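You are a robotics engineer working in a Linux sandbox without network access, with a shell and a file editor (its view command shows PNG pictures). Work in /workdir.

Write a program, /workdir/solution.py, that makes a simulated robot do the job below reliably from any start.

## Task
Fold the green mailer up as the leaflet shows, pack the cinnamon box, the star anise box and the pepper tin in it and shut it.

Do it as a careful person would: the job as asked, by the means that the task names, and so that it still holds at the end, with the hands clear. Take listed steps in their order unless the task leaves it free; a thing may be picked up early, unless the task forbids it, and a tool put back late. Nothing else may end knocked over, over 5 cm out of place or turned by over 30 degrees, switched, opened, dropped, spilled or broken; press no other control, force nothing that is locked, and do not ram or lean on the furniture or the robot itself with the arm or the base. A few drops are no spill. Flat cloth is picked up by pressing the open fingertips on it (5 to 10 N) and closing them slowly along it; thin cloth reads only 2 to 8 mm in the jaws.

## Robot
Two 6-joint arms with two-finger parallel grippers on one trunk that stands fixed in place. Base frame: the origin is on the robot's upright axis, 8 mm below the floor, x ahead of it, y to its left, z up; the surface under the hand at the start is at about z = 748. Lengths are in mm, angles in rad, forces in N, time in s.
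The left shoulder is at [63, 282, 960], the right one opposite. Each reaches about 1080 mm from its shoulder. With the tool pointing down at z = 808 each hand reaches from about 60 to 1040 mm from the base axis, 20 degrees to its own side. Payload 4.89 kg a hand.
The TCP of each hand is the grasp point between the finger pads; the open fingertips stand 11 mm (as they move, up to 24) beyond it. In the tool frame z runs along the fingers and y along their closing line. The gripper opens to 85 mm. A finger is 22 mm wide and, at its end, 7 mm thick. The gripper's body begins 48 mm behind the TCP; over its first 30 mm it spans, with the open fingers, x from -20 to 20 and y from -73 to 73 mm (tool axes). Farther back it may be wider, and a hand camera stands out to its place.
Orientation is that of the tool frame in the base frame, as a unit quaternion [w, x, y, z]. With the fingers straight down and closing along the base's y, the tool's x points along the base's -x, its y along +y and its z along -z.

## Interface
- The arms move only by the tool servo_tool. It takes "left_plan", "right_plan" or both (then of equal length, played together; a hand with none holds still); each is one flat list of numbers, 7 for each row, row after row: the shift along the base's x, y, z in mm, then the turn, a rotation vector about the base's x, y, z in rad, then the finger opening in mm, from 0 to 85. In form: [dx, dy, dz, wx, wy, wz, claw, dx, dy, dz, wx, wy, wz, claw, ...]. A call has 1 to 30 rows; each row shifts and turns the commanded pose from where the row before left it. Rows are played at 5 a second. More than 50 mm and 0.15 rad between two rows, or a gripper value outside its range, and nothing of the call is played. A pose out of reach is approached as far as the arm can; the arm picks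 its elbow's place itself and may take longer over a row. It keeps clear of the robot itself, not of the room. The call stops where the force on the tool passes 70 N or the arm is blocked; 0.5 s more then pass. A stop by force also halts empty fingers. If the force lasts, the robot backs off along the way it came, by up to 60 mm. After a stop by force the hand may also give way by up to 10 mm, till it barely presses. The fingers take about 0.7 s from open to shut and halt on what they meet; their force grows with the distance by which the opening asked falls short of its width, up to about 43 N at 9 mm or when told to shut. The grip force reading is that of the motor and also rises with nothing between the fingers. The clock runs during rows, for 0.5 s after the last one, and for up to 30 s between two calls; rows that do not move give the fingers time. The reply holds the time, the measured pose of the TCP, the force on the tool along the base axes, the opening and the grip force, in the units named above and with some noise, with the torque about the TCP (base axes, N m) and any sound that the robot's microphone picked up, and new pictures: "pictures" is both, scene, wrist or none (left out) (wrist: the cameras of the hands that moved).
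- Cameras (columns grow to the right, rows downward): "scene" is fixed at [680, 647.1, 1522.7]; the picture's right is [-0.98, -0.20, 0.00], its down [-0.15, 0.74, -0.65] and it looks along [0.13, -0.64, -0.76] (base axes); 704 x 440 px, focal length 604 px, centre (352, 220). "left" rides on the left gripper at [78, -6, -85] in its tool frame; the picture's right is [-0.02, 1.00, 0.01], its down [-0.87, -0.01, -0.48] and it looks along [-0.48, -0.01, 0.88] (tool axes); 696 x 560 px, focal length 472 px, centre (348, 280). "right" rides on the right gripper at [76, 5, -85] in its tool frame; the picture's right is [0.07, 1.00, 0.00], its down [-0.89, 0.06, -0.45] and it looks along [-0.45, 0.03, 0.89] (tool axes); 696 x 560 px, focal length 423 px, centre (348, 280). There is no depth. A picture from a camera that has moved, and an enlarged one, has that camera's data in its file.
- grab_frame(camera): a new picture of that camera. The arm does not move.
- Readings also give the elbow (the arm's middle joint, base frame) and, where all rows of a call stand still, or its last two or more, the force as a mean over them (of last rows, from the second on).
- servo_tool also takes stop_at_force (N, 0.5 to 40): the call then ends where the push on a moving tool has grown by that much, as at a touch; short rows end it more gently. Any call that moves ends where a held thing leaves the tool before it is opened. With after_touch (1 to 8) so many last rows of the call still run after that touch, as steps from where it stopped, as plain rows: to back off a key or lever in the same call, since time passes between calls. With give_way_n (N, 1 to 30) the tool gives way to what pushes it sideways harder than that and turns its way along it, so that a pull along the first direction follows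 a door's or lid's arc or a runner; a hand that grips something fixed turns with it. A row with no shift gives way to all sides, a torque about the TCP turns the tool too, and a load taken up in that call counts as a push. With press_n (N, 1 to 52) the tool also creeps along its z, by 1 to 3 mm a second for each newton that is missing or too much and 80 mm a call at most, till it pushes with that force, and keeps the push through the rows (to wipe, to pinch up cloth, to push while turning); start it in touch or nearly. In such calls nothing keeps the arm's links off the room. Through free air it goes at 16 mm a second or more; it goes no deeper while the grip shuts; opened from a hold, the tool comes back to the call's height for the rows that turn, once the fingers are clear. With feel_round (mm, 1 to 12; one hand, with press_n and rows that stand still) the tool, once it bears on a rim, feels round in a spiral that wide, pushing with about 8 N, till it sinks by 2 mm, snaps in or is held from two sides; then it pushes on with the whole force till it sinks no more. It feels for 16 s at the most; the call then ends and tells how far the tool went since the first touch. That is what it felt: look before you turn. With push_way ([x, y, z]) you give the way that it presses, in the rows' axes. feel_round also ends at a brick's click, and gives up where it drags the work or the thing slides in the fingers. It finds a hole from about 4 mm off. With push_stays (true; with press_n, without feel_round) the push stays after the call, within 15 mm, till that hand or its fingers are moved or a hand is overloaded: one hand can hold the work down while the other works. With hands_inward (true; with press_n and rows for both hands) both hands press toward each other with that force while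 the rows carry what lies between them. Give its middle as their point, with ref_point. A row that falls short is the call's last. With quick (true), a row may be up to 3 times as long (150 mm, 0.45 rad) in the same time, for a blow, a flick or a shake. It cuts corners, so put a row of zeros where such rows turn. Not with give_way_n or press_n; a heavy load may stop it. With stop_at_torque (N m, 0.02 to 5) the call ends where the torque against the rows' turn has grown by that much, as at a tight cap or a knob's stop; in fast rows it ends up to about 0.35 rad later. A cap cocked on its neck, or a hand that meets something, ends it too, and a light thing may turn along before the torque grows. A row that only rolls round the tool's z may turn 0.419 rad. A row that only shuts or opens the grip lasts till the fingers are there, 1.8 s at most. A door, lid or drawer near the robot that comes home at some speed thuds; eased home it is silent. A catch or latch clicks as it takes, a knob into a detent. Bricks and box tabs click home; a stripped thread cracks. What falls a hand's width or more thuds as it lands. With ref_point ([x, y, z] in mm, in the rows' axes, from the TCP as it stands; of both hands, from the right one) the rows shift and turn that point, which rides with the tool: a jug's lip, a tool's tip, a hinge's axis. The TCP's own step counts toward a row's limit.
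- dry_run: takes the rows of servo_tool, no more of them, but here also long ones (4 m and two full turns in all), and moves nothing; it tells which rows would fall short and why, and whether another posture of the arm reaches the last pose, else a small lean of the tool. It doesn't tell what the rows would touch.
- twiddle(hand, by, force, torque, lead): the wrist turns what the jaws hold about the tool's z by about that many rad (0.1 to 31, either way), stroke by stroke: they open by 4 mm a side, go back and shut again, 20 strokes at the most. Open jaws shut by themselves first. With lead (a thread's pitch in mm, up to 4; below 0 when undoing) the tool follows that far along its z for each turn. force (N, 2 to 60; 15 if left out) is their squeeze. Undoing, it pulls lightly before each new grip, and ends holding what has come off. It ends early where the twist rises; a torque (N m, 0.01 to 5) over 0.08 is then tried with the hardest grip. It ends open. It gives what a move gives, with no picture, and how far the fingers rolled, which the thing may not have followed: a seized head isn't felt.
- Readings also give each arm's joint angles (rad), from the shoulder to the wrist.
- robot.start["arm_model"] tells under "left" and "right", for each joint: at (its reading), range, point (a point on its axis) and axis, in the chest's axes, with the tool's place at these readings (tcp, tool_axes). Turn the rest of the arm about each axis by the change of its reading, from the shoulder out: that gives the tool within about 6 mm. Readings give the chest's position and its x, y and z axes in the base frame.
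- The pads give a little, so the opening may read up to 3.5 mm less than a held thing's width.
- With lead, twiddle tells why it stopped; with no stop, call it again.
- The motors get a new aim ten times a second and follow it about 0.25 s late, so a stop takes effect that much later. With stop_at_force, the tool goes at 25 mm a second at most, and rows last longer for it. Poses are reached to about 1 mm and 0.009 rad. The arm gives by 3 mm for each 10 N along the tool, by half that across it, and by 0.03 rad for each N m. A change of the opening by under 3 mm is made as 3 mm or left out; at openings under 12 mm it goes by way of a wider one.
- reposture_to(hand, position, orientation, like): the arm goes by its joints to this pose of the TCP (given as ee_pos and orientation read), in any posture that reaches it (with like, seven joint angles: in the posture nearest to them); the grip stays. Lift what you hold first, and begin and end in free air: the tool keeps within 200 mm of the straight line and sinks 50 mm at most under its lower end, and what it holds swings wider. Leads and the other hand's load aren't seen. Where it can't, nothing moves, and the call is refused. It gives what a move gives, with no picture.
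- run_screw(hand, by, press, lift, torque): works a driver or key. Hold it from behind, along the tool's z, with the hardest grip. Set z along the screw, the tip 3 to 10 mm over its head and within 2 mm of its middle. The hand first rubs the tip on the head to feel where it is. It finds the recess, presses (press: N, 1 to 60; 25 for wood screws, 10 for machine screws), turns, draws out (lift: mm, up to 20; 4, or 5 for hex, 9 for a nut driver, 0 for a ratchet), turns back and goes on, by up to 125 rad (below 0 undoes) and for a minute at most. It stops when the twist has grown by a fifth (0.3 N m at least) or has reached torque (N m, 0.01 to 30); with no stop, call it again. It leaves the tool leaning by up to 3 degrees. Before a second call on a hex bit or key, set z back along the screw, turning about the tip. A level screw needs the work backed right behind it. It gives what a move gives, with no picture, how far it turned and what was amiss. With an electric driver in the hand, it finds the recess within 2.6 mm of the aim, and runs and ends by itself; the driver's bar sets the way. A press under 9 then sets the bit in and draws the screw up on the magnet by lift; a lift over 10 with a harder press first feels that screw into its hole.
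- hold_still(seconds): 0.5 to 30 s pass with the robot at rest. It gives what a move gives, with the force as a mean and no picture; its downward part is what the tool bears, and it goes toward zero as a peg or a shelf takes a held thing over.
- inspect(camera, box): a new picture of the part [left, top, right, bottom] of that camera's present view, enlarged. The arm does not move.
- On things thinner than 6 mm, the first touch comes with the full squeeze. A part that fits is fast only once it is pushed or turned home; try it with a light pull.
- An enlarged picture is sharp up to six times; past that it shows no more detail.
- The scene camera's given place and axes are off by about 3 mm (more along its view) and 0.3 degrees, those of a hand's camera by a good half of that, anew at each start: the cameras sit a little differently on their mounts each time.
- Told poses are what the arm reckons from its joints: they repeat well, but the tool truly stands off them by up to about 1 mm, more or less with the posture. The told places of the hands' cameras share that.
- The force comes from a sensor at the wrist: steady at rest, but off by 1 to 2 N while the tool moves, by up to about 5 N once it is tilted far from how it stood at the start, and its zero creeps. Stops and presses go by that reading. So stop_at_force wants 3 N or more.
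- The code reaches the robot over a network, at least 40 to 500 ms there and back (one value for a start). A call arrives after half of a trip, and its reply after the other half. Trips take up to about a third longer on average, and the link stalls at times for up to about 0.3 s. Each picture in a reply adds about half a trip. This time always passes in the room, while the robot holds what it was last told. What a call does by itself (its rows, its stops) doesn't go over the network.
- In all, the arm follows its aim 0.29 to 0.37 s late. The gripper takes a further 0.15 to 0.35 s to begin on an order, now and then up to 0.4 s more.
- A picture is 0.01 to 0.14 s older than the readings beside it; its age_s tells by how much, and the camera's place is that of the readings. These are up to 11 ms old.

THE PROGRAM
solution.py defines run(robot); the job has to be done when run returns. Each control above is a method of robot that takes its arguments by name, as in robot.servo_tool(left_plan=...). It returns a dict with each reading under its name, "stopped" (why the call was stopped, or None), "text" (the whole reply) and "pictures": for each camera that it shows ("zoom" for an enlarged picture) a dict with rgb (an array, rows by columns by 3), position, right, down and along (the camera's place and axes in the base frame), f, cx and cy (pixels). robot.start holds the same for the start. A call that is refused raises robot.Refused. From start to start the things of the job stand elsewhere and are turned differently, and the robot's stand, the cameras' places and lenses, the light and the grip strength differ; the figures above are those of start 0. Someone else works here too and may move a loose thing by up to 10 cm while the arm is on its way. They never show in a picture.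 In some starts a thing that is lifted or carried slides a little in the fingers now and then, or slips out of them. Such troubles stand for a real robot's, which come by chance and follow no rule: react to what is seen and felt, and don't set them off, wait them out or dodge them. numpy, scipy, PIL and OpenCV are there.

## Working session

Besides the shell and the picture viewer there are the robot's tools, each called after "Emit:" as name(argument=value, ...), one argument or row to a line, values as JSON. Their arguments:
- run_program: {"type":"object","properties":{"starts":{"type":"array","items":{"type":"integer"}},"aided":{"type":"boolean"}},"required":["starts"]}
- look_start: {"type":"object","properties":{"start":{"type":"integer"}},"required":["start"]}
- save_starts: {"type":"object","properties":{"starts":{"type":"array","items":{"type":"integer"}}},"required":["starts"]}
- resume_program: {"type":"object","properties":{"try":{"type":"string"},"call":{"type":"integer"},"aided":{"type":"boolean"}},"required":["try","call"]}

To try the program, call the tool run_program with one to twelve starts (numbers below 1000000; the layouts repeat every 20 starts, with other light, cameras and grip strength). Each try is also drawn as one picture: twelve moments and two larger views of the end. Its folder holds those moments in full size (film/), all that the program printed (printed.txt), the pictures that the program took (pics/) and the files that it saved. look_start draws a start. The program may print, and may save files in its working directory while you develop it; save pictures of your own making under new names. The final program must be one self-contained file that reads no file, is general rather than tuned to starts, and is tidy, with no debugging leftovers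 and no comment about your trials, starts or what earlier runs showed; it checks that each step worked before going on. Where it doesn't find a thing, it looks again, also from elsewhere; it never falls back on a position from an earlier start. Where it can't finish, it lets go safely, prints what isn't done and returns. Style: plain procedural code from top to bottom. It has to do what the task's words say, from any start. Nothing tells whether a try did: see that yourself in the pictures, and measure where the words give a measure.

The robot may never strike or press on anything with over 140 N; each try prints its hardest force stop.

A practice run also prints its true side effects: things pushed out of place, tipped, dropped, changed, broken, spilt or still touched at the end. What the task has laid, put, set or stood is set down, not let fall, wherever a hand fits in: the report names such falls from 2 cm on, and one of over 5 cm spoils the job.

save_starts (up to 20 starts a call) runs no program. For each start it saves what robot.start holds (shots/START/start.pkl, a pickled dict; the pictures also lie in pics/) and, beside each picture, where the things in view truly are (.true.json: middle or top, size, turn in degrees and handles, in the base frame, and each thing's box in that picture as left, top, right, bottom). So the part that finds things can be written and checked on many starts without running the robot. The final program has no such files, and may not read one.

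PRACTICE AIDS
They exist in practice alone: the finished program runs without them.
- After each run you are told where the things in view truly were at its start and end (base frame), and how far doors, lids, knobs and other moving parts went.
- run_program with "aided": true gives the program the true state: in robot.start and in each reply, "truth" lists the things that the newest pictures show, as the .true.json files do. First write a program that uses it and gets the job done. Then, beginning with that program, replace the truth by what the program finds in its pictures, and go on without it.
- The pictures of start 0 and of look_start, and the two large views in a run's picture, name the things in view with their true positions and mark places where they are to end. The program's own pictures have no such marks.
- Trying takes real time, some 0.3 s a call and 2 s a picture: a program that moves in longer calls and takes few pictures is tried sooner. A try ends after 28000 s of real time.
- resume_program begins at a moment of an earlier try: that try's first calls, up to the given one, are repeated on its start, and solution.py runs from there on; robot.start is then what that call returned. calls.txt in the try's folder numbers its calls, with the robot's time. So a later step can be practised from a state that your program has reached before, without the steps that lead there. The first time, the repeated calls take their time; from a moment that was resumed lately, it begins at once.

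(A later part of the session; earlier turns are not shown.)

```bash
cd /workdir && wc -l src/*.py && cat src/a_head.py src/b_motion.py
```

```text
  134 src/a_head.py
  181 src/b_motion.py
  232 src/c_vision.py
  120 src/d_place.py
  244 src/e_spices.py
  322 src/f_fold.py
   66 src/g_run.py
 1299 total
"""Folds the green mailer as its leaflet shows, packs the three spices in it and shuts it.

Most places are given in the mailer's frame: its origin lies on the table under the middle of the
base, X points to the right, Y toward the lid and Z up. The base is 2a long and 2b wide, the walls
are H high. A side s is 1 for right and -1 for left. Lengths are in mm, angles in degrees.
A pose is (TCP position, tool axes, opening) in the robot's base frame.
"""
import re

import cv2
import numpy as np
from scipy.spatial.transform import Rotation

X, Y, Z = np.eye(3)
SIDES = {1: 'right', -1: 'left'}
HINGES = ['front wall', 'back wall', 'lid', 'tuck flap'] + [
    f'{side} {part}' for side in SIDES.values()
    for part in ('front ear', 'back ear', 'outer wall', 'wall top', 'inner wall', 'lid wing')]
ANISE, TIN, CINNAMON = 'star anise box', 'pepper tin', 'cinnamon box'
LOOKS = {ANISE: ('red', 52, 40), TIN: ('bright', 46, 46), CINNAMON: ('yellow', 75, 30)}
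FINGERTIPS = np.array([[x * i, y * j, z] for x, y, z in ((11, 6.5, 0), (6.5, 12.5, -7))
                       for i in (1, -1) for j in (1, -1)])

link = {}    # the robot, its last reply and what it has heard
aim = {}     # the commanded pose of each hand
box = {}     # the mailer's place, sizes and hinge angles, and the hand cameras' mounting errors
site = {}    # where the mailer is to stand while it is folded
spices = {}  # the place and size of each spice
table = {}   # the first pictures of the table, and points that are known to lie on it


# ---------------------------------------------------------------- geometry

def unit(v):
    return np.asarray(v, float) / np.linalg.norm(v)


def cs(angle):
    return np.cos(np.radians(angle)), np.sin(np.radians(angle))


def toward(s, angle):
    """The direction that rises by an angle from pointing out to a side."""
    return cs(angle)[0] * s * X + cs(angle)[1] * Z


def rot(axis, angle):
    return cv2.Rodrigues(axis * np.radians(angle))[0]


def wrap(angle, period=360):
    return (angle + period / 2) % period - period / 2


def on_side(s, **angles):
    return {f"{SIDES[s]} {part.replace('_', ' ')}": angle for part, angle in angles.items()}


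def sizes():
    return box['a'], box['b'], box['H']


def frame(thing):
    return np.array([thing['x'], thing['y'], thing['z']]), rot(Z, thing['yaw'])


def to_base(points, thing):
    origin, axes = frame(thing)
    return origin + np.asarray(points, float) @ axes.T


def from_base(points, thing):
    origin, axes = frame(thing)
    return (points - origin) @ axes


def panels(a, b, H):
    """The flat blank: name, parent, outward direction, distance of the hinge, outline."""
    wall, lid, flap, wing = a - 3.6, a - 11, a - 16.5, H - 9.5
    y1 = b + H
    y2 = y1 + 2 * b - 3.5
    y3 = y2 + H - 6
    x1, x2, x3 = a + H, a + H + 7.3, a + 2 * H + 5.2

    def across(half):
        return half + [(-x, y) for x, y in half[::-1]]

    def along(half):
        return half + [(x, -y) for x, y in half[::-1]]

    ear = np.array([(wall, b + 2), (wall + b - 5, b + 2), (wall + b - 5, y1 - 17),
                    (wall + 24, y1 - 3.5), (wall, y1 - 2)])
    result = [('base', None, Y, 0, across([(a, -b), (a, b)])),
              ('front wall', 'base', -Y, b, across([(wall, -b), (wall, -y1)])),
              ('back wall', 'base', Y, b, across([(wall, b), (wall, y1)])),
              ('lid', 'back wall', Y, y1, across([(lid, y1), (lid, y2)])),
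              ('tuck flap', 'lid', Y, y2, across([(flap, y2), (flap, y3 - 20), (flap - 20, y3)]))]
    for s, side in SIDES.items():
        for part, parent, hinge, outline in (
                ('front ear', 'front wall', wall, ear * [1, -1]),
                ('back ear', 'back wall', wall, ear),
                ('lid wing', 'lid', lid, [(lid, y1), (lid + 8, y1 + 15), (lid + 20, y1 + 28),
                                          (lid + wing, y1 + wing), (lid + wing, y2 - 23), (lid, y2 - 6)]),
                ('outer wall', 'base', a, along([(a, b + 1.3), (x1, b + 1.3)])),
                ('wall top', f'{side} outer wall', x1, along([(x1, b - 2.7), (x2, b - 2.7)])),
                ('inner wall', f'{side} wall top', x2, along([(x2, b - 2.7), (x3, b - 6)]))):
            result.append((f'{side} {part}', parent, s * X, hinge, np.multiply(outline, [s, 1])))
    return result


def mailer_faces(mailer):
    """The outlines of the card's panels in the base frame, folded by the hinge angles."""
    origin, axes = frame(mailer)
    placed, faces = {None: (origin + 1.5 * Z, axes)}, []
    for name, parent, out, distance, outline in panels(mailer['a'], mailer['b'], mailer['H']):
        origin, axes = placed[parent]
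        folded = axes @ rot(np.array([out[1], -out[0], 0]), mailer.get(name, 0))
        placed[name] = origin + (axes - folded) @ out * distance, folded
        faces.append(placed[name][0] + outline @ folded[:, :2].T)
    return faces


def carton_faces(carton):
    half = [carton['length'] / 2, carton['width'] / 2, carton['height']]
    corners = to_base([np.multiply((x, y, z), half) for z in (0, 1)
                       for x, y in ((1, 1), (1, -1), (-1, -1), (-1, 1))], carton)
    return [corners[4:]] + [corners[[i, (i + 1) % 4, (i + 1) % 4 + 4, i + 4]] for i in range(4)]


def tin_faces(tin):
    c, n = cs(np.arange(0, 360, 15))
    return [to_base(np.c_[c, n, 0 * c] * tin['width'] / 2 + tin['height'] * Z, tin)]


# ---------------------------------------------------------------- moving

def call(control, **arguments):
    reply = link['reply'] = getattr(link['robot'], control)(**arguments)
    link['clicks'] += len(re.findall(r'heard:.*click', reply['text']))
    return reply


def reading(s, name):
    return np.array(link['reply'][f'{SIDES[s]}_{name}'], float)


def measured(s):
    axes = Rotation.from_quat(np.roll(reading(s, 'orientation'), -1)).as_matrix()
    return reading(s, 'ee_pos'), axes, float(np.clip(reading(s, 'gripper_width'), 0, 85))


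def force(s):
    return reading(s, 'ft_force') @ frame(box)[1]


def finger_length(opening):
    """How far the fingertips stand beyond the TCP."""
    return np.sqrt(57.5 ** 2 - (opening / 2 - 5.5) ** 2) - 33


def fingertips(s):
    position, axes, opening = measured(s)
    return from_base(position + axes[:, 2] * finger_length(opening), box)


def from_shoulder(s, place):
    """The way, seen from above, from the upright axis of an arm to a place."""
    return (place - [60, -s * 420, 0]) * [1, 1, 0]


def strain(s, pose):
    """How far a pose takes the wrist too near to the arm's upright axis or too far from it."""
    distance = np.linalg.norm(from_shoulder(s, pose[0] - 245 * pose[1][:, 2]))
    return max(300 - distance, distance - 885, 0)


def tool(s, out, back, camera):
    """Tool axes of a hand that leans outward and backward, its camera outside (0) or in front (-90)."""
    z = -unit([s * np.tan(np.radians(out)), np.tan(np.radians(back)), 1])
    c, n = cs(camera)
    x = Rotation.align_vectors([z], [-Z])[0].apply([s * c, n, 0])
    return np.column_stack([x, np.cross(z, x), z])


def at(tips, axes, opening=0, thing=box):
    """The pose that puts the middle between the fingertips at a place in a thing's frame."""
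    axes = frame(thing)[1] @ axes
    return to_base(tips, thing) - axes[:, 2] * finger_length(opening), axes, opening


def viewing(s, target, distance, camera=-90, out=0, back=25):
    """The pose from which a hand's camera looks at a point of the base frame; far points are seen aslant."""
    axes = rot(Z, -90) @ tool(s, out, back - np.interp(target[0], [450, 900], [0, 30]), camera)
    return target - axes @ ([77, 0, -85] + distance * np.array([-0.47, 0, 0.88])), axes, 85


def shifted(s, shift):
    return aim[s][0] + frame(box)[1] @ shift, aim[s][1], aim[s][2]


def opened(s, opening):
    return aim[s][0], aim[s][1], opening


def extent(axes, direction):
    """How far the shut fingertips reach in a direction."""
    return (FINGERTIPS @ (direction @ axes)).max()


def behind(hinge, flat, upright, angle, radius, axes):
    """The pose in which the shut fingertips touch the back of a panel folded by an angle."""
    c, n = cs(angle)
    way = c * upright - n * flat
    tips = hinge + radius * (c * flat + n * upright) - way * (1.5 + extent(axes, way))
    tips[2] = max(tips[2], 1.5 + extent(axes, -Z))
    return at(tips, axes)


def move(ways, step=45, wait=0, carrying=False, **options):
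    """Takes one hand or both through their poses, in rows of at most step mm, then waits some rows.
    Gives False where an awaited touch or the loss of a carried thing has cut the way short."""
    ways = {s: way if isinstance(way, list) else [way] for s, way in ways.items()}
    rows, last = [], {s: aim[s] for s in ways}
    for leg in range(max(map(len, ways.values()))):
        goal = {s: way[min(leg, len(way) - 1)] for s, way in ways.items()}
        change = {s: np.r_[goal[s][0] - last[s][0], Rotation.from_matrix(goal[s][1] @ last[s][1].T).as_rotvec()]
                  for s in ways}
        count = 1 + int(max(max(np.linalg.norm(c[:3]) / step, np.linalg.norm(c[3:]) / 0.14) for c in change.values()))
        rows += [(leg, {s: [*change[s] / count, goal[s][2]] for s in ways})] * count
        last = goal
    rows += [(leg, {s: [0] * 6 + [last[s][2]] for s in ways})] * wait
    for first in range(0, len(rows), 30):
        part = rows[first:first + 30]
        reply = call('servo_tool', **{f'{SIDES[s]}_plan': [float(v) for _, row in part for v in row[s]] for s in ways},
                     **options)
        stopped = reply['stopped']
        if not stopped and 'out of reach' not in reply['text']:
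            continue
        remaining = {s: [aim[s]] for s in SIDES}
        for s in SIDES:
            aim[s] = measured(s)[:2] + (last.get(s, aim[s])[2],)
        if stopped and 'left the tool' in stopped:
            if carrying:
                return False
            leg = part[:int(re.search(r'row (\d+)', stopped + ' row 30')[1])][-1][0]
            remaining.update({s: way[min(leg, len(way) - 1):] for s, way in ways.items()})
            return move(remaining, step, wait, **options)
        if stopped and 'stop_at_force' in options:
            return False
        if stopped or max(np.linalg.norm(aim[s][0] - last[s][0]) for s in ways) > 20:
            raise RuntimeError(stopped or 'a pose is out of reach')
        return True
    aim.update(last)
    return True


def snapshots(sides):
    return [picture for s in sides for picture in pictures_of(link['robot'].grab_frame(camera=SIDES[s]))]


def press(places, newtons):
    """Presses fingertips on the flat card; places holds (x, y, tool axes, opening) for each hand."""
    move({s: at([x, y, 9 + extent(axes, -Z)], axes, opening) for s, (x, y, axes, opening) in places.items()},
         step=25, wait=2)
    unloaded = {s: force(s)[2] for s in places}
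    depth = dict.fromkeys(places, min(12, 5 + newtons / 4))
    for _ in range(5):
        move({s: shifted(s, -depth[s] * Z) for s in places}, step=2, wait=2)
        missing = {s: newtons + unloaded[s] - force(s)[2] for s in places}
        if max(missing.values()) < 3:
            return
        depth = {s: np.clip(missing[s] / 2.8, 0, 10) for s in places}
    if max(missing.values()) > newtons / 2:
        raise RuntimeError('the fingers found nothing to press on')


def prise(s, hinge, out, length, axes, newtons, angle):
    """Lifts a flat panel by pushing on its cut edge while the other hand holds the card against that."""
    def edge(fold, radius, lower=3):
        c, n = cs(fold)
        return at(hinge + (radius * c + 1.5 * n + 11) * out + (radius * n - 1.5 * c - lower) * Z, axes)

    move({s: at(hinge + (length + 17) * out + 6 * Z, axes)}, step=25, wait=2)
    unloaded = force(s)
    move({s: [edge(0, length + 6, -1.2), edge(0, length + 1, -1.2), edge(0, length + 1)]}, step=1.5)
    depth, more = 0, 4
    for _ in range(6):
        depth += more
        move({s: edge(0, length - depth), -s: shifted(-s, 0.8 * more * out)}, step=2, wait=2)
        missing = newtons - (force(s) - unloaded) @ out
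        if missing < 2:
            break
        more = min(4, missing / 3.5)
    move({s: [edge(fold, length - depth + 3 * cs(fold)[1]) for fold in np.linspace(0, angle, 9)[1:]]}, step=4, wait=2)
    move({s: [edge(angle, length + 8), edge(angle - 10, length + 18)], -s: shifted(-s, -0.8 * depth * out)}, step=6)


def withdraw():
    """Sets down and lets go of whatever is held, and draws both hands back as far as they will go."""
    for s in SIDES:
        aim[s] = measured(s)[:2] + (aim[s][2],)
        try:
            if reading(s, 'gripper_width') > aim[s][2] + 1.2 > 20:
                move({s: shifted(s, -fingertips(s)[2] * Z)}, step=5, stop_at_force=4)
            if fingertips(s)[2] < 2 * box['H'] + 2 * box['b']:
                move({s: opened(s, min(measured(s)[2] + 12, 85))}, wait=3)
                move({s: (aim[s][0] - 70 * aim[s][1][:, 2], *aim[s][1:])}, step=10)
        except (RuntimeError, link['robot'].Refused) as trouble:
            print(f'Trouble in drawing the {SIDES[s]} hand back: {trouble}')


def rise(sides, height):
    move({s: shifted(s, max(height - fingertips(s)[2], 0) * Z) for s in sides}, step=15)
```

```bash
cd /workdir && cat src/e_spices.py
```

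```text
# ---------------------------------------------------------------- handling the spices

def hand_for(place):
    return 1 if place[1] < box['y'] else -1


def go_over(s, pose):
    """Takes an empty hand to a pose by a way that lies above the open lid."""
    top = box['z'] + 2 * box['H'] + 2 * box['b'] + 45
    move({s: [(np.maximum(p[0], [-np.inf, -np.inf, top]), p[1], p[2]) for p in (aim[s], pose)] + [pose]}, wait=2)


def stand_by(s):
    pose = viewing(s, np.array([np.clip(box['x'], 480, 650), box['y'] - s * 320, box['z']]), 420, back=10)
    if np.linalg.norm(pose[0] - aim[s][0]) > 30:
        go_over(s, pose)


def place_of(name):
    return frame(spices[name])[0]


def inside(name):
    return all(abs(from_base(place_of(name), box)[:2]) < [box['a'], box['b']])


def look_for(name, place, distance):
    s = hand_for(place)
    stand_by(-s)
    go_over(s, viewing(s, place, distance))
    return find_spice(name, snapshots([s]))


def seek(name):
    """Looks for a spice where it was last, then all over the table; tells whether it was found."""
    places = [place_of(name)] if name in spices else []
    places += [[np.clip(box['x'] + x, 400, 800), y, box['z']] for y in (-380, -150, 380, 150) for x in (0, 200)]
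    return any(look_for(name, np.clip(place, [330, -450, 0], [860, 450, np.inf]), 430) for place in places)


def locate(name):
    """Takes a close look at a spice, wherever it has got to; gives the side of the hand above it.
    One that went into the mailer and is seen nowhere else may lie askew there."""
    for _ in range(4):
        place = place_of(name)
        by_the_lid = abs(from_base(place, box)[0]) < box['a'] + 120
        if look_for(name, place, 350 if by_the_lid else 280):
            if np.linalg.norm(place_of(name) - place) < 40:
                return hand_for(place)
        elif not seek(name):
            break
    if not inside(name):
        raise RuntimeError(f'the {name} was not found')
    return hand_for(place_of(name))


def packing_grip(name):
    """Where, in a spice's frame, the fingertips go, and how the tool leans to keep clear of the lid."""
    if name == CINNAMON:
        return np.array([15 - spices[name]['length'] / 2, 0, 8]), rot(Z, -90) @ tool(1, 0, -5, -90)
    return 9 * Z, rot(Z, -90) @ tool(1, 0, -22, -90)


def grip_strain(name, tips, axes):
    return strain(hand_for(place_of(name)), at(tips, axes, 60, spices[name]))


def easy_grip(name):
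    """A grip in the middle that leans no more than the arm's reach asks."""
    leans = sorted(range(-30, 31, 5), key=lambda lean: abs(lean + 5))
    return min([(9 * Z, rot(Z, -90) @ tool(1, 0, lean, -90)) for lean in leans],
               key=lambda grip: grip_strain(name, *grip))


def holding(s, name):
    return reading(s, 'gripper_width') > aim[s][2] + 1.2 and abs(reading(s, 'gripper_width') - spices[name]['width']) < 6


def pick(s, name, tips, lean):
    """Picks a spice up from the table, unless it is moved meanwhile; tells whether the hand holds it."""
    spice = spices[name]
    position, axes, width = at(tips, lean, spice['width'], spice)
    move({s: [(position + z * Z, axes, width + 26) for z in (110, 40)]}, wait=2)
    if find_spice(name, snapshots([s])) and np.linalg.norm(place_of(name) - frame(spice)[0]) > 6:
        return False
    spices[name] = spice
    if move({s: (position, axes, width + 26)}, step=5, stop_at_force=6):
        move({s: opened(s, width - 4)}, wait=4)
        if holding(s, name) and carry(s, name, shifted(s, 36 * Z), step=12):
            spice['width'] = measured(s)[2]
            return True
    move({s: opened(s, width + 26)}, wait=2)
    return False


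def carry(s, name, way, step=30):
    """Carries a spice; where it slips out, notes the place and gives False."""
    kept = move({s: way}, step=step, wait=2, carrying=True) and holding(s, name)
    if not kept:
        spices[name]['x'], spices[name]['y'], _ = measured(s)[0]
    return kept


def clearance(points):
    """How far points lie outside the way of the blank to its site and the room that folding needs."""
    a, b, H = sizes()
    x, y, _ = from_base(points, site).T
    beside = np.maximum(abs(x) - (a + 2 * H + 90), y - 125 - outward())
    swept = np.vstack([face for place in course(wrap(site['yaw'] - box['yaw'])) for face in mailer_faces(place)])
    hull = cv2.convexHull(np.float32(np.vstack([swept] + mailer_faces(box))[:, :2]))
    outside = [-cv2.pointPolygonTest(hull, (float(p[0]), float(p[1])), True) - 15 for p in points]
    return np.min([beside, abs(x) - (a + H + 90), outside], 0)


def outward():
    """How far a mailer that lies too near the robot is pushed away once its lid is up."""
    return np.clip(460 - site['x'], 0, 85)


def free_place(name):
    """The handiest bare place on the table that is out of the way."""
    here = place_of(name)
    places = np.array([[site['x'] + x, site['y'] - hand_for(here) * y, box['z']]
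                       for x in range(-80, 281, 20) for y in range(260, 441, 15)])
    cost = np.linalg.norm(places - here, axis=1) / 20 + np.maximum(abs(places[:, 1]) - 370, 0) / 3
    cost += 3 * np.maximum(spices[name]['width'] / 2 + 20 - clearance(places), 0)
    cost += np.maximum(45 - table_margin(places), 0) + 3 * np.maximum(abs(places[:, 0] - 655) - 195, 0)
    for other in spices.keys() - {name}:
        cost += 3 * np.maximum(105 - np.linalg.norm(places - place_of(other), axis=1), 0)
    patches = places[:, None] + [(x, y, 0) for x in range(-60, 61, 3) for y in range(-45, 46, 3)]
    foreign = np.linalg.norm(patches - here, axis=2) > spices[name]['length'] / 2 + 25
    roughness = []
    for picture in table['pictures']:
        image = cv2.GaussianBlur(np.log(picture['rgb'].astype(np.float32) + 6), (0, 0), 1)
        edges = np.float32(cv2.morphologyEx(image, cv2.MORPH_GRADIENT, np.ones((5, 5))).max(2) > 0.12)
        roughness.append((sample(np.maximum(edges, picture['hidden']), project(picture, patches), 1.0) * foreign).mean(1))
    return places[np.argmin(cost + np.minimum(600 * np.min(roughness, 0), 60))]


def put_aside(name):
    """Moves a spice to a free place if it lies in the way or cannot be gripped for packing."""
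    for _ in range(8):
        spice = spices[name]
        if not grip_strain(name, *packing_grip(name)) and clearance(np.vstack(spice['faces'](spice))).min() > 0:
            return
        s = locate(name)
        x, y, _ = free_place(name)
        goal, (tips, axes) = {**spices[name], 'x': x, 'y': y, 'yaw': 0}, easy_grip(name)
        if pick(s, name, tips, axes) and carry(s, name, [at(tips + z * Z, axes, aim[s][2], goal) for z in (36, 15)]):
            move({s: shifted(s, -18 * Z)}, step=2, stop_at_force=4)
            move({s: opened(s, goal['width'] + 26)}, wait=2)
            spices[name] = goal
        locate(name)
    raise RuntimeError(f'the {name} could not be put aside')


def berth(name):
    """Where in the mailer a spice is to lie: anise and pepper at the back of the two ends, clear of
    the lid's wings, and the cinnamon between them."""
    a, b, H = sizes()
    anise, tin, cinnamon = (spices[other]['width'] for other in (ANISE, TIN, CINNAMON))
    spare = 2 * a - anise - tin - cinnamon - 43
    right, left = a - 19.5 - 0.3 * spare - anise, 14 + 0.35 * spare + tin - a
    if name == CINNAMON:
        return np.array([(left + right) / 2, 4, 3])
    if name == TIN:
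        return np.array([left - tin / 2, b - 7 - tin / 2, 3])
    return np.array([right + anise / 2, b - 7 - spices[name]['length'] / 2, 3])


def lay_in(s, name):
    """Picks a spice up and lays it in its berth. Near an end of the mailer the hand leans away from the wall."""
    a, b, H = sizes()
    tips, axes = packing_grip(name)
    if not pick(s, name, tips, axes):
        return
    end, width, opening = {ANISE: 1, TIN: -1, CINNAMON: 0}[name], spices[name]['width'], aim[s][2]
    tips, axes, tilt, half = rot(Z, 90) @ tips, rot(Z, 90) @ axes, rot(Y, -end * 22), end * width / 2 * X

    def above(x, y, z):
        return at(berth(name) - half + tilt @ (tips + half) + [end * (3.5 - x), y, z], tilt @ axes, opening)

    x, y, _ = fingertips(s)
    x = s * max(s * x, a + 170)
    way = [at(place, axes, opening) for place in ([x, max(y, 25), 45], [x, 25, 45], [s * (a + 110), -15, H + 35])]
    if carry(s, name, way + [above(15, -20, H + 30), above(15, 0, H + 10)]) and carry(s, name, above(0, 0, 22), step=10):
        move({s: above(0, 0, -2)}, step=2, stop_at_force=4)
        move({s: opened(s, width + 3)}, wait=2)
        move({s: opened(s, width + 9)}, wait=2)
        move({s: shifted(s, -70 * (tilt @ axes)[:, 2])}, step=8)
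        spices[name]['x'], spices[name]['y'], _ = to_base(berth(name), box)
    else:
        look()


def nudge(s, name):
    """Brings a spice in the mailer nearer to its berth: a carton is pushed, the tin is drawn by its top."""
    a, b, H = sizes()

    def finger(place, z):
        x, y = np.clip(place[:2], [24 - a, 16 - b], [a - 24, b - 16])
        axes = tool(1, -x / 4, -(y + 30) / 3.5, -90)
        return at([x, y, z + extent(axes, -Z)], axes)

    start, goal = from_base(place_of(name), box), berth(name)
    if name != TIN:
        way = np.sign(goal - start) * (X if abs(goal[0] - start[0]) > 5 else Y)
        rear = ((start - from_base(np.vstack(carton_faces(spices[name])), box)) @ way).max() + 12
        start, goal = start - (rear + 3) * way, start + ((goal - start) @ way - rear) * way
    go_over(s, finger(start, H + 25))
    move({s: finger(start, 7)}, step=4, stop_at_force=3)
    z = fingertips(s)[2] - extent(aim[s][1], -Z) + (-2 if name == TIN else 2)
    move({s: [finger(start, z), finger(goal, z)]}, step=3, stop_at_force=12)


def draw_away(s, distance):
    """Draws the mailer away from one side, where a spice lies too near to it for the hand."""
    look()
    hold_front_wall(-s)
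    move({-s: [shifted(-s, 9 * Z), shifted(-s, [-s * distance, 0, 9])]}, step=6)
    let_go(-s, 0)
    look()


def pack(attempt, name):
    """Gets a spice into its berth, wherever it falls or is moved on the way."""
    nudges = 0
    for _ in range(10):
        s = locate(name)
        place = from_base(place_of(name), box)
        if inside(name):
            if all(abs(place - berth(name))[:2] < [6, 8]) or nudges == 3:
                return
            nudge(s, name)
            nudges += 1
        elif abs(place[0]) < box['a'] + 68:
            draw_away(s, box['a'] + 80 - abs(place[0]))
        elif grip_strain(name, *packing_grip(name)):
            put_aside(name)
        else:
            lay_in(s, name)
    raise RuntimeError(f'the {name} kept getting away')
```

```bash
cd /workdir && cat src/c_vision.py src/d_place.py
```

```text
# ---------------------------------------------------------------- seeing

def pictures_of(reply):
    """The reply's pictures, with colour measures that are taken relative to the table's colour."""
    result = []
    for camera, picture in reply['pictures'].items():
        log = np.log(cv2.GaussianBlur(picture['rgb'].astype(np.float32), (0, 0), 0.7) + 6)
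        tint, bright = log[..., 1:2] - log[..., ::2], log.mean(2)
        plain = (bright > 4.1) & (abs(tint - [-0.06, 0.12]) < [0.2, 0.3]).all(2)
        if not plain.any():
            continue
        green, yellow = np.moveaxis(tint - np.median(tint[plain], 0), 2, 0)
        bright = bright - np.median(bright[plain])
        card = (green > 0.17) & (yellow > -0.05)
        hidden = (bright < -0.8) & (abs(green) < 0.17)
        votes = np.where(card, 1, np.where(hidden, 0, -1)).astype(np.float32)
        cuts = cv2.morphologyEx(np.clip(green, 0, 0.3), cv2.MORPH_BLACKHAT, np.ones((9, 9)))
        result.append(dict(
            picture, camera=camera, cuts=3 * cv2.GaussianBlur(cuts, (0, 0), 1.5), hidden=hidden.astype(np.float32),
            bright=np.clip(bright, -0.5, 1) - 2 * np.clip(green - 0.15, 0, 0.3),
            axes=np.column_stack([picture['right'], picture['down'], picture['along']]),
            green=np.clip(green, 0, 0.4), red=np.clip(-green, 0, 0.7) * (yellow < 0.1 - 1.2 * green),
            yellow=np.clip(yellow, 0, 0.7) * (green < 0.04) * (yellow > -1.5 * green - 0.1),
            votes=cv2.resize(votes, None, fx=0.25, fy=0.25, interpolation=cv2.INTER_AREA)))
    return result


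def camera_of(picture):
    """The camera's place and axes, corrected by its mounting error."""
    error = np.array([box.get((picture['camera'], k), 0.0) for k in range(6)])
    return picture['position'] + picture['axes'] @ error[:3], picture['axes'] @ rot(error[3:], 1)


def project(picture, points):
    position, axes = camera_of(picture)
    seen = (points - position) @ axes
    return picture['f'] * seen[..., :2] / np.maximum(seen[..., 2:], 20) + [picture['cx'] - 0.5, picture['cy'] - 0.5]


def on_plane(picture, pixels, z):
    position, axes = camera_of(picture)
    rays = np.c_[(pixels + 0.5 - [picture['cx'], picture['cy']]) / picture['f'], np.ones(len(pixels))] @ axes.T
    return position + rays * ((z - position[2]) / np.minimum(rays[:, 2:], -0.01))


def sample(image, pixels, outside=0.0):
    return cv2.remap(image, pixels.astype(np.float32), None, cv2.INTER_LINEAR, borderValue=outside)


def silhouette(outlines, shape):
    mask = np.zeros(shape, np.uint8)
    for outline in outlines:
        cv2.fillPoly(mask, [np.int32(np.round(outline * 16))], 1, shift=4)
    return mask


def agreement(mailer, pictures):
    """Green pixels less other pixels under the mailer's silhouette."""
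    faces = mailer_faces(mailer)
    corners, ends = np.vstack(faces), np.cumsum([len(face) for face in faces])[:-1]
    return sum((silhouette(np.split((project(p, corners) - 1.5) / 4, ends), p['votes'].shape) * p['votes']).sum()
               for p in pictures)


def cut_edges(mailer, pictures):
    """How much of the panels' outlines lies on the thin brown lines that cut card shows."""
    score = 0
    for picture in pictures:
        outlines = [np.int32(np.round(project(picture, face) * 16)) for face in mailer_faces(mailer)]
        drawn = cv2.polylines(np.zeros(picture['cuts'].shape, np.uint8), outlines, True, 1, shift=4)
        score += picture['cuts'][drawn > 0].sum()
    return score


def match(mailer, pictures, steps):
    """Roughly fits the named numbers of the mailer, in ever smaller steps, to the green areas."""
    best = agreement(mailer, pictures)
    for scale in (1, 0.5, 0.25, 0.1):
        before = None
        while best != before:
            before = best
            for name, step in steps.items():
                for sign in (1, -1):
                    trial = {**mailer, name: mailer[name] + sign * scale * step}
                    score = agreement(trial, pictures)
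                    if score > best + 2:
                        best, mailer = score, trial
    return mailer


def find_edges(thing, picture, search):
    """Seeks colour edges across the thing's silhouette. Gives, for points of the silhouette, their
    make-up from the corners, their offset, the normal, the distance to the edge and if one is there."""
    faces = thing['faces'](thing)
    corners, first, outlines, blends, offsets, normals = np.vstack(faces), 0, [], [], [], []
    for face in faces:
        offset = unit(np.cross(face, np.roll(face, -1, 0)).sum(0)) * thing['thickness'] / 2
        offset *= np.sign(offset @ (picture['position'] - face[0]))
        outline = project(picture, face + offset)
        outlines.append(outline)
        sense = np.sign(cv2.contourArea(np.float32(outline), True))
        for i, step in enumerate(np.roll(outline, -1, 0) - outline):
            count = min(int(np.linalg.norm(step) / 6 + 0.7), 60)
            for share in (np.arange(count) + 0.5) / max(count, 1):
                blend = np.zeros(len(corners))
                blend[[first + i, first + (i + 1) % len(face)]] = 1 - share, share
                blends.append(blend)
                offsets.append(offset)
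                normals.append(sense * unit([step[1], -step[0]]))
        first += len(face)
    blends, offsets = np.reshape(blends, (-1, len(corners))), np.reshape(offsets, (-1, 3))
    normals = np.reshape(normals, (-1, 2))
    if not len(normals):
        return blends, offsets, normals, np.zeros(0), np.zeros(0, bool)
    reach_out = np.arange(-search - 2, search + 2.1, 0.5)
    lines = project(picture, blends @ corners + offsets)[:, None] + reach_out[:, None] * normals[:, None]
    covered = sample(silhouette(outlines, picture['hidden'].shape), lines[:, reach_out >= 3]).any(1)
    keep = ~covered & (sample(picture['hidden'], lines[:, [0, -1]], 1.0).max(1) < 0.5)
    profiles = sample(picture[thing['colour']], lines)[keep]
    fall = np.maximum(profiles[:, :-4] - profiles[:, 4:], 0)
    middles = reach_out[2:-2]
    peak = middles[(fall * (1 - 0.3 * abs(middles) / search)).argmax(1)]
    near = fall * (abs(middles - peak[:, None]) <= 2) + 1e-9
    return blends[keep], offsets[keep], normals[keep], near @ middles / near.sum(1), fall.max(1) > 0.07


def fit(thing, pictures, spreads, searches=(12, 8, 5, 4, 4)):
    """Fits the named numbers of a thing, each known beforehand to within its spread, to the edges
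    in the pictures. Gives the share of the visible silhouette that lies on an edge."""
    names, spread = list(spreads), np.array(list(spreads.values()), float)
    gone, share = np.zeros(len(names)), 0
    for search in searches:
        edges = [find_edges(thing, picture, search) for picture in pictures]

        def positions():
            corners = np.vstack(thing['faces'](thing))
            return np.concatenate([(project(picture, blends @ corners + offsets) * normals).sum(1)
                                   for picture, (blends, offsets, normals, _, _) in zip(pictures, edges)])

        if sum(edge[4].sum() for edge in edges) < 10:
            return 0
        miss, found = (np.concatenate([edge[k] for edge in edges]) for k in (3, 4))
        present, slopes = positions(), []
        for name, step in zip(names, spread / 100):
            thing[name] += step
            slopes.append((positions() - present) * 100)
            thing[name] -= step
        slopes = np.array(slopes)
        weighted = slopes * found / (1 + (3 * miss / search) ** 2) ** 2 / 4
        change = np.linalg.solve(weighted @ slopes.T + np.eye(len(names)), weighted @ miss - gone)
        gone += change
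        for name, step in zip(names, change * spread):
            thing[name] += step
        share = np.mean(found & (abs(miss - change @ slopes) < 2.5))
    return share


def find_blank(pictures):
    """Finds the flat blank wherever it lies and however it is turned."""
    guesses = [match({**box, 'x': x, 'y': 0, 'yaw': yaw}, pictures, {'x': 50, 'y': 50, 'yaw': 15})
               for x in (430, 680) for yaw in range(-180, 180, 45)]
    box.update(max(guesses, key=lambda guess: agreement(guess, pictures)))
    box.update(match(box, pictures, {'x': 10, 'y': 10, 'yaw': 4, 'a': 6, 'b': 3, 'H': 3}))
    return fit(box, pictures, {'x': 30, 'y': 30, 'z': 10, 'yaw': 10, 'a': 8, 'b': 5, 'H': 5}, (20, 14, 10, 7, 5, 4))


def recognise(pictures, doubtful):
    """Fits the mailer anew, near its last place or wherever it has been pushed; gives how well it fits."""
    guesses = [dict(box), dict(match(box, pictures, {'x': 40, 'y': 40, 'yaw': 12}))]
    for guess in guesses:
        fit(guess, pictures, {'x': 15, 'y': 15, 'yaw': 8}, (12, 6))
        for name in doubtful:
            trials = [{**guess, name: angle} for angle in np.arange(-40, box[name] + 14, 4)]
            guess.update(max(trials, key=lambda trial: agreement(trial, pictures) + cut_edges(trial, pictures)
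                             - abs(trial[name] - box[name]) / 2))
    spreads = {'x': 15, 'y': 15, 'yaw': 8, **{name: 4 if name in doubtful else 2 for name in HINGES}}
    shares = [fit(guess, pictures, spreads) for guess in guesses]
    if max(shares) > 0.5:
        box.update(guesses[np.argmax(shares)])
    return max(shares)


def carton_guesses(name, picture):
    colour, length, width = LOOKS[name]
    for level in (0.4, 0.2):
        mask = cv2.morphologyEx(np.uint8(picture[colour] > level), cv2.MORPH_OPEN, np.ones((3, 3)))
        mask = cv2.morphologyEx(mask, cv2.MORPH_CLOSE, np.ones((7, 7)))
        for contour in cv2.findContours(mask, cv2.RETR_EXTERNAL, cv2.CHAIN_APPROX_SIMPLE)[0]:
            outline = np.float32(on_plane(picture, contour[:, 0], box['z'] + 12)[:, :2])
            (x, y), sides, yaw = cv2.minAreaRect(outline)
            if 0.5 < cv2.contourArea(outline) / (length * width) < 2.5 and max(sides) < length + 40:
                yield x, y, yaw
                yield x, y, yaw + 90


def tin_guesses(picture):
    """Places of discs that are brighter than what lies round them on all sides."""
    grid = np.stack(np.meshgrid(np.arange(100, 1150, 2), np.arange(-650, 650, 2), box['z'] + 18), -1)[:, :, 0]
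    flat = sample(picture['bright'], project(picture, grid))
    disc = cv2.morphologyEx(flat, cv2.MORPH_CLOSE, np.ones((3, 3)))
    ways = np.transpose(cs(np.arange(0, 360, 22.5)))
    rims = [np.roll(disc, np.int32(np.round(8 * way)), (0, 1)) - np.roll(flat, np.int32(np.round(14 * way)), (0, 1))
            for way in ways]
    score = cv2.GaussianBlur(np.sort(rims, 0)[1], (0, 0), 1)
    for _ in range(2):
        row, column = np.unravel_index(score.argmax(), score.shape)
        if score[row, column] > 0.09:
            yield grid[row, column, 0], grid[row, column, 1], 0
        cv2.circle(score, (int(column), int(row)), 15, 0, -1)


def find_spice(name, pictures):
    """Finds a spice on the table and notes it in spices; tells whether it was found."""
    colour, length, width = LOOKS[name]
    spreads = {'x': 15, 'y': 15, 'width': 3, 'height': 1}
    if name != TIN:
        spreads.update(yaw=15, length=4)
    best = 0.55
    for picture in pictures:
        for x, y, yaw in tin_guesses(picture) if name == TIN else carton_guesses(name, picture):
            if not (100 < x < 1150 and abs(y) < 650):
                continue
            spice = dict(x=x, y=y, z=box['z'], yaw=yaw, length=length, width=width, height=18, thickness=0,
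                         colour=colour, faces=tin_faces if name == TIN else carton_faces)
            score = fit(spice, pictures, spreads, (10, 7, 5, 4))
            score -= 3 * ((spice['length'] / length - 1) ** 2 + (spice['width'] / width - 1) ** 2)
            if score > best:
                handy = 45 * hand_for(frame(spice)[0])
                best, spices[name] = score, {**spice, 'yaw': handy + wrap(spice['yaw'] - handy, 180)}
    return best > 0.55


# ---------------------------------------------------------------- finding and placing the blank

def survey():
    """Measures the blank, and the cameras' mounting errors, from several sides."""
    box.update(dict.fromkeys(HINGES, 0.0), x=600, y=0, z=742, yaw=-90, a=88, b=53, H=57,
               thickness=3, colour='green', faces=mailer_faces)
    errors = {(side, k): spread for side in SIDES.values() for k, spread in enumerate([2, 2, 3, 0.2, 0.2, 0.2])}
    box.update(dict.fromkeys(errors, 0.0))
    pictures = pictures_of(link['reply'])
    for elsewhere in (480, 650, 560, 420):
        middle = to_base(35 * Y, box) if find_blank(pictures) > 0.4 else np.array([elsewhere, 0, 742])
        middle = np.clip(middle, [430, -120, 725], [760, 120, 760])
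        move({s: viewing(s, middle - s * 200 * Y, 460) for s in SIDES}, wait=2)
        pictures = snapshots(SIDES)
        box.update(z=742, a=88, b=53, H=57)
        if find_blank(pictures) < 0.6:
            continue
        for camera in (-20, 40):
            move({s: viewing(s, middle - s * 20 * Y, 420, camera, 8, -camera / 3) for s in SIDES}, wait=2)
            pictures += snapshots(SIDES)
        if fit(box, pictures, {'x': 30, 'y': 30, 'z': 10, 'yaw': 10, 'a': 8, 'b': 5, 'H': 5, **errors}) < 0.7:
            continue
        box['z'] += feel_card()
        fit(box, pictures, {'x': 30, 'y': 30, 'yaw': 10, 'a': 8, 'b': 5, 'H': 5, **errors})
        table['pictures'] = pictures
        return
    raise RuntimeError('the mailer was not found')


def feel_card():
    """Touches the flat card with both hands; gives how much higher it lies than was thought."""
    square = rot(Z, -90 - box['yaw'])
    move({s: [at(square @ [85 * s, 0, z] + 5 * Y, square @ tool(s, 12, 0, -90)) for z in (170, 25)] for s in SIDES},
         wait=1)
    heights = []
    for s in SIDES:
        if move({s: shifted(s, -35 * Z)}, step=2, stop_at_force=6):
            raise RuntimeError('the card was not felt')
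        heights.append(fingertips(s)[2] - extent(aim[s][1], -Z) - 3)
    rise(SIDES, 120)
    return np.mean(heights)


def look(*doubtful, sides=tuple(SIDES)):
    """Finds anew where the mailer stands and how its hinges stand, above all the doubtful ones."""
    rise(sides, box['H'] + 25)
    pictures = []
    for out, back, distance in ((12, 2, 390), (5, 8, 490), (20, 15, 450)):
        middle = to_base([0, 10, 40], box)
        move({s: viewing(s, middle - s * 40 * Y, distance, -45, out, back) for s in sides}, wait=2)
        pictures = snapshots(sides) + pictures
        if recognise(pictures, doubtful) > 0.5:
            return
    raise RuntimeError('the mailer was not recognised')


def table_margin(points):
    """How far points lie behind any front edge that the table can have, given where things lay on it."""
    normals = np.array(cs(np.arange(-24, 25, 6)))
    return (points[:, :2] @ normals - (table['points'][:, :2] @ normals).min(0)).min(1)


def reach_back(place):
    """How far the blank reaches toward the leaflet, whichever way that may be turned."""
    return (np.vstack(mailer_faces({**box, **place}))[:, :2] @ [[1, 1, 1], [-0.45, 0, 0.45]]).max(0)


def choose_site():
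    """The blank is to lie square to the robot, on the table and no nearer to the leaflet than it is."""
    a, b, H = sizes()
    site.update(x=0, y=np.clip(to_base(35 * Y, box)[1], -20, 20), z=box['z'], yaw=-90)
    room = reach_back(box) - reach_back(site)
    site['x'] = min(room[1], np.clip(room.min(), 460, 700))
    borne = to_base([[a, -b, 0], [-a, -b, 0], [-a - H - 25, -30, 0]], site)
    site['x'] += max(0, 5 - table_margin(borne).min())


def off_site():
    return abs(wrap(site['yaw'] - box['yaw'])) > 4 or np.hypot(site['x'] - box['x'], site['y'] - box['y']) > 12


def course(turn):
    """The blank's places on its way to the site; it reaches no farther back than at the two ends."""
    limit, places = np.maximum(reach_back(box), reach_back(site)), []
    for x, y, angle in np.linspace([box['x'], box['y'], 0], [site['x'], site['y'], turn], 2 + int(abs(turn) / 5))[1:]:
        places.append({**box, 'x': x, 'y': y, 'yaw': box['yaw'] + angle})
        places[-1]['x'] -= max(0, *(reach_back(places[-1]) - limit))
    return places


def slide_to_site():
    """Slides and turns the flat blank with a hand in each notch between ear and wing. Where it starts
    with its lid toward the robot, the hands change notches half way. They lean to reach a far notch."""
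    a, b, H = sizes()

    def in_notch(s, out, z, place=box):
        tips = {side: [side * facing * (a + 21 + out), b + H + 11 + out / 4, z] for side in SIDES}
        ways = {side: from_shoulder(side, to_base(tips[side], place)) @ frame(place)[1] for side in SIDES}
        leans = {side: np.clip((890 - np.linalg.norm(way)) / 4.2, -30, 0) * unit(way) for side, way in ways.items()}
        axes = tool(1, leans[1][0] + leans[-1][0], leans[s][1], -90 * facing)
        return at(tips[s] + extent(axes, -Z) * Z, axes, 0, place)

    for _ in range(8):
        if not off_site():
            return
        turn = wrap(site['yaw'] - box['yaw'])
        facing = 1 if abs(turn) < 97 else -1
        stations = [place for place in course(turn) if facing > 0 or abs(wrap(place['yaw'] + 90)) > 82]
        move({s: [in_notch(s, 12, 60), in_notch(s, 12, 12)] for s in SIDES}, wait=2)
        low = {s: 12.8 + extent(aim[s][1], -Z) - fingertips(s)[2] for s in SIDES}
        move({s: [in_notch(s, 12, low[s]), in_notch(s, 0, low[s])] for s in SIDES}, step=3)
        move({s: [in_notch(s, 0, low[s], place) for place in stations] for s in SIDES}, step=10, stop_at_force=20)
        between = measured(facing)[0] - measured(-facing)[0]
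        box['yaw'] = np.degrees(np.arctan2(between[1], between[0]))
        box['x'], box['y'], _ = measured(-facing)[0] + between / 2 - frame(box)[1][:, 1] * (b + H + 11)
        move({s: shifted(s, [6 * s * facing, 0, 2]) for s in SIDES})
        look()
    raise RuntimeError('the mailer would not slide into place')
```

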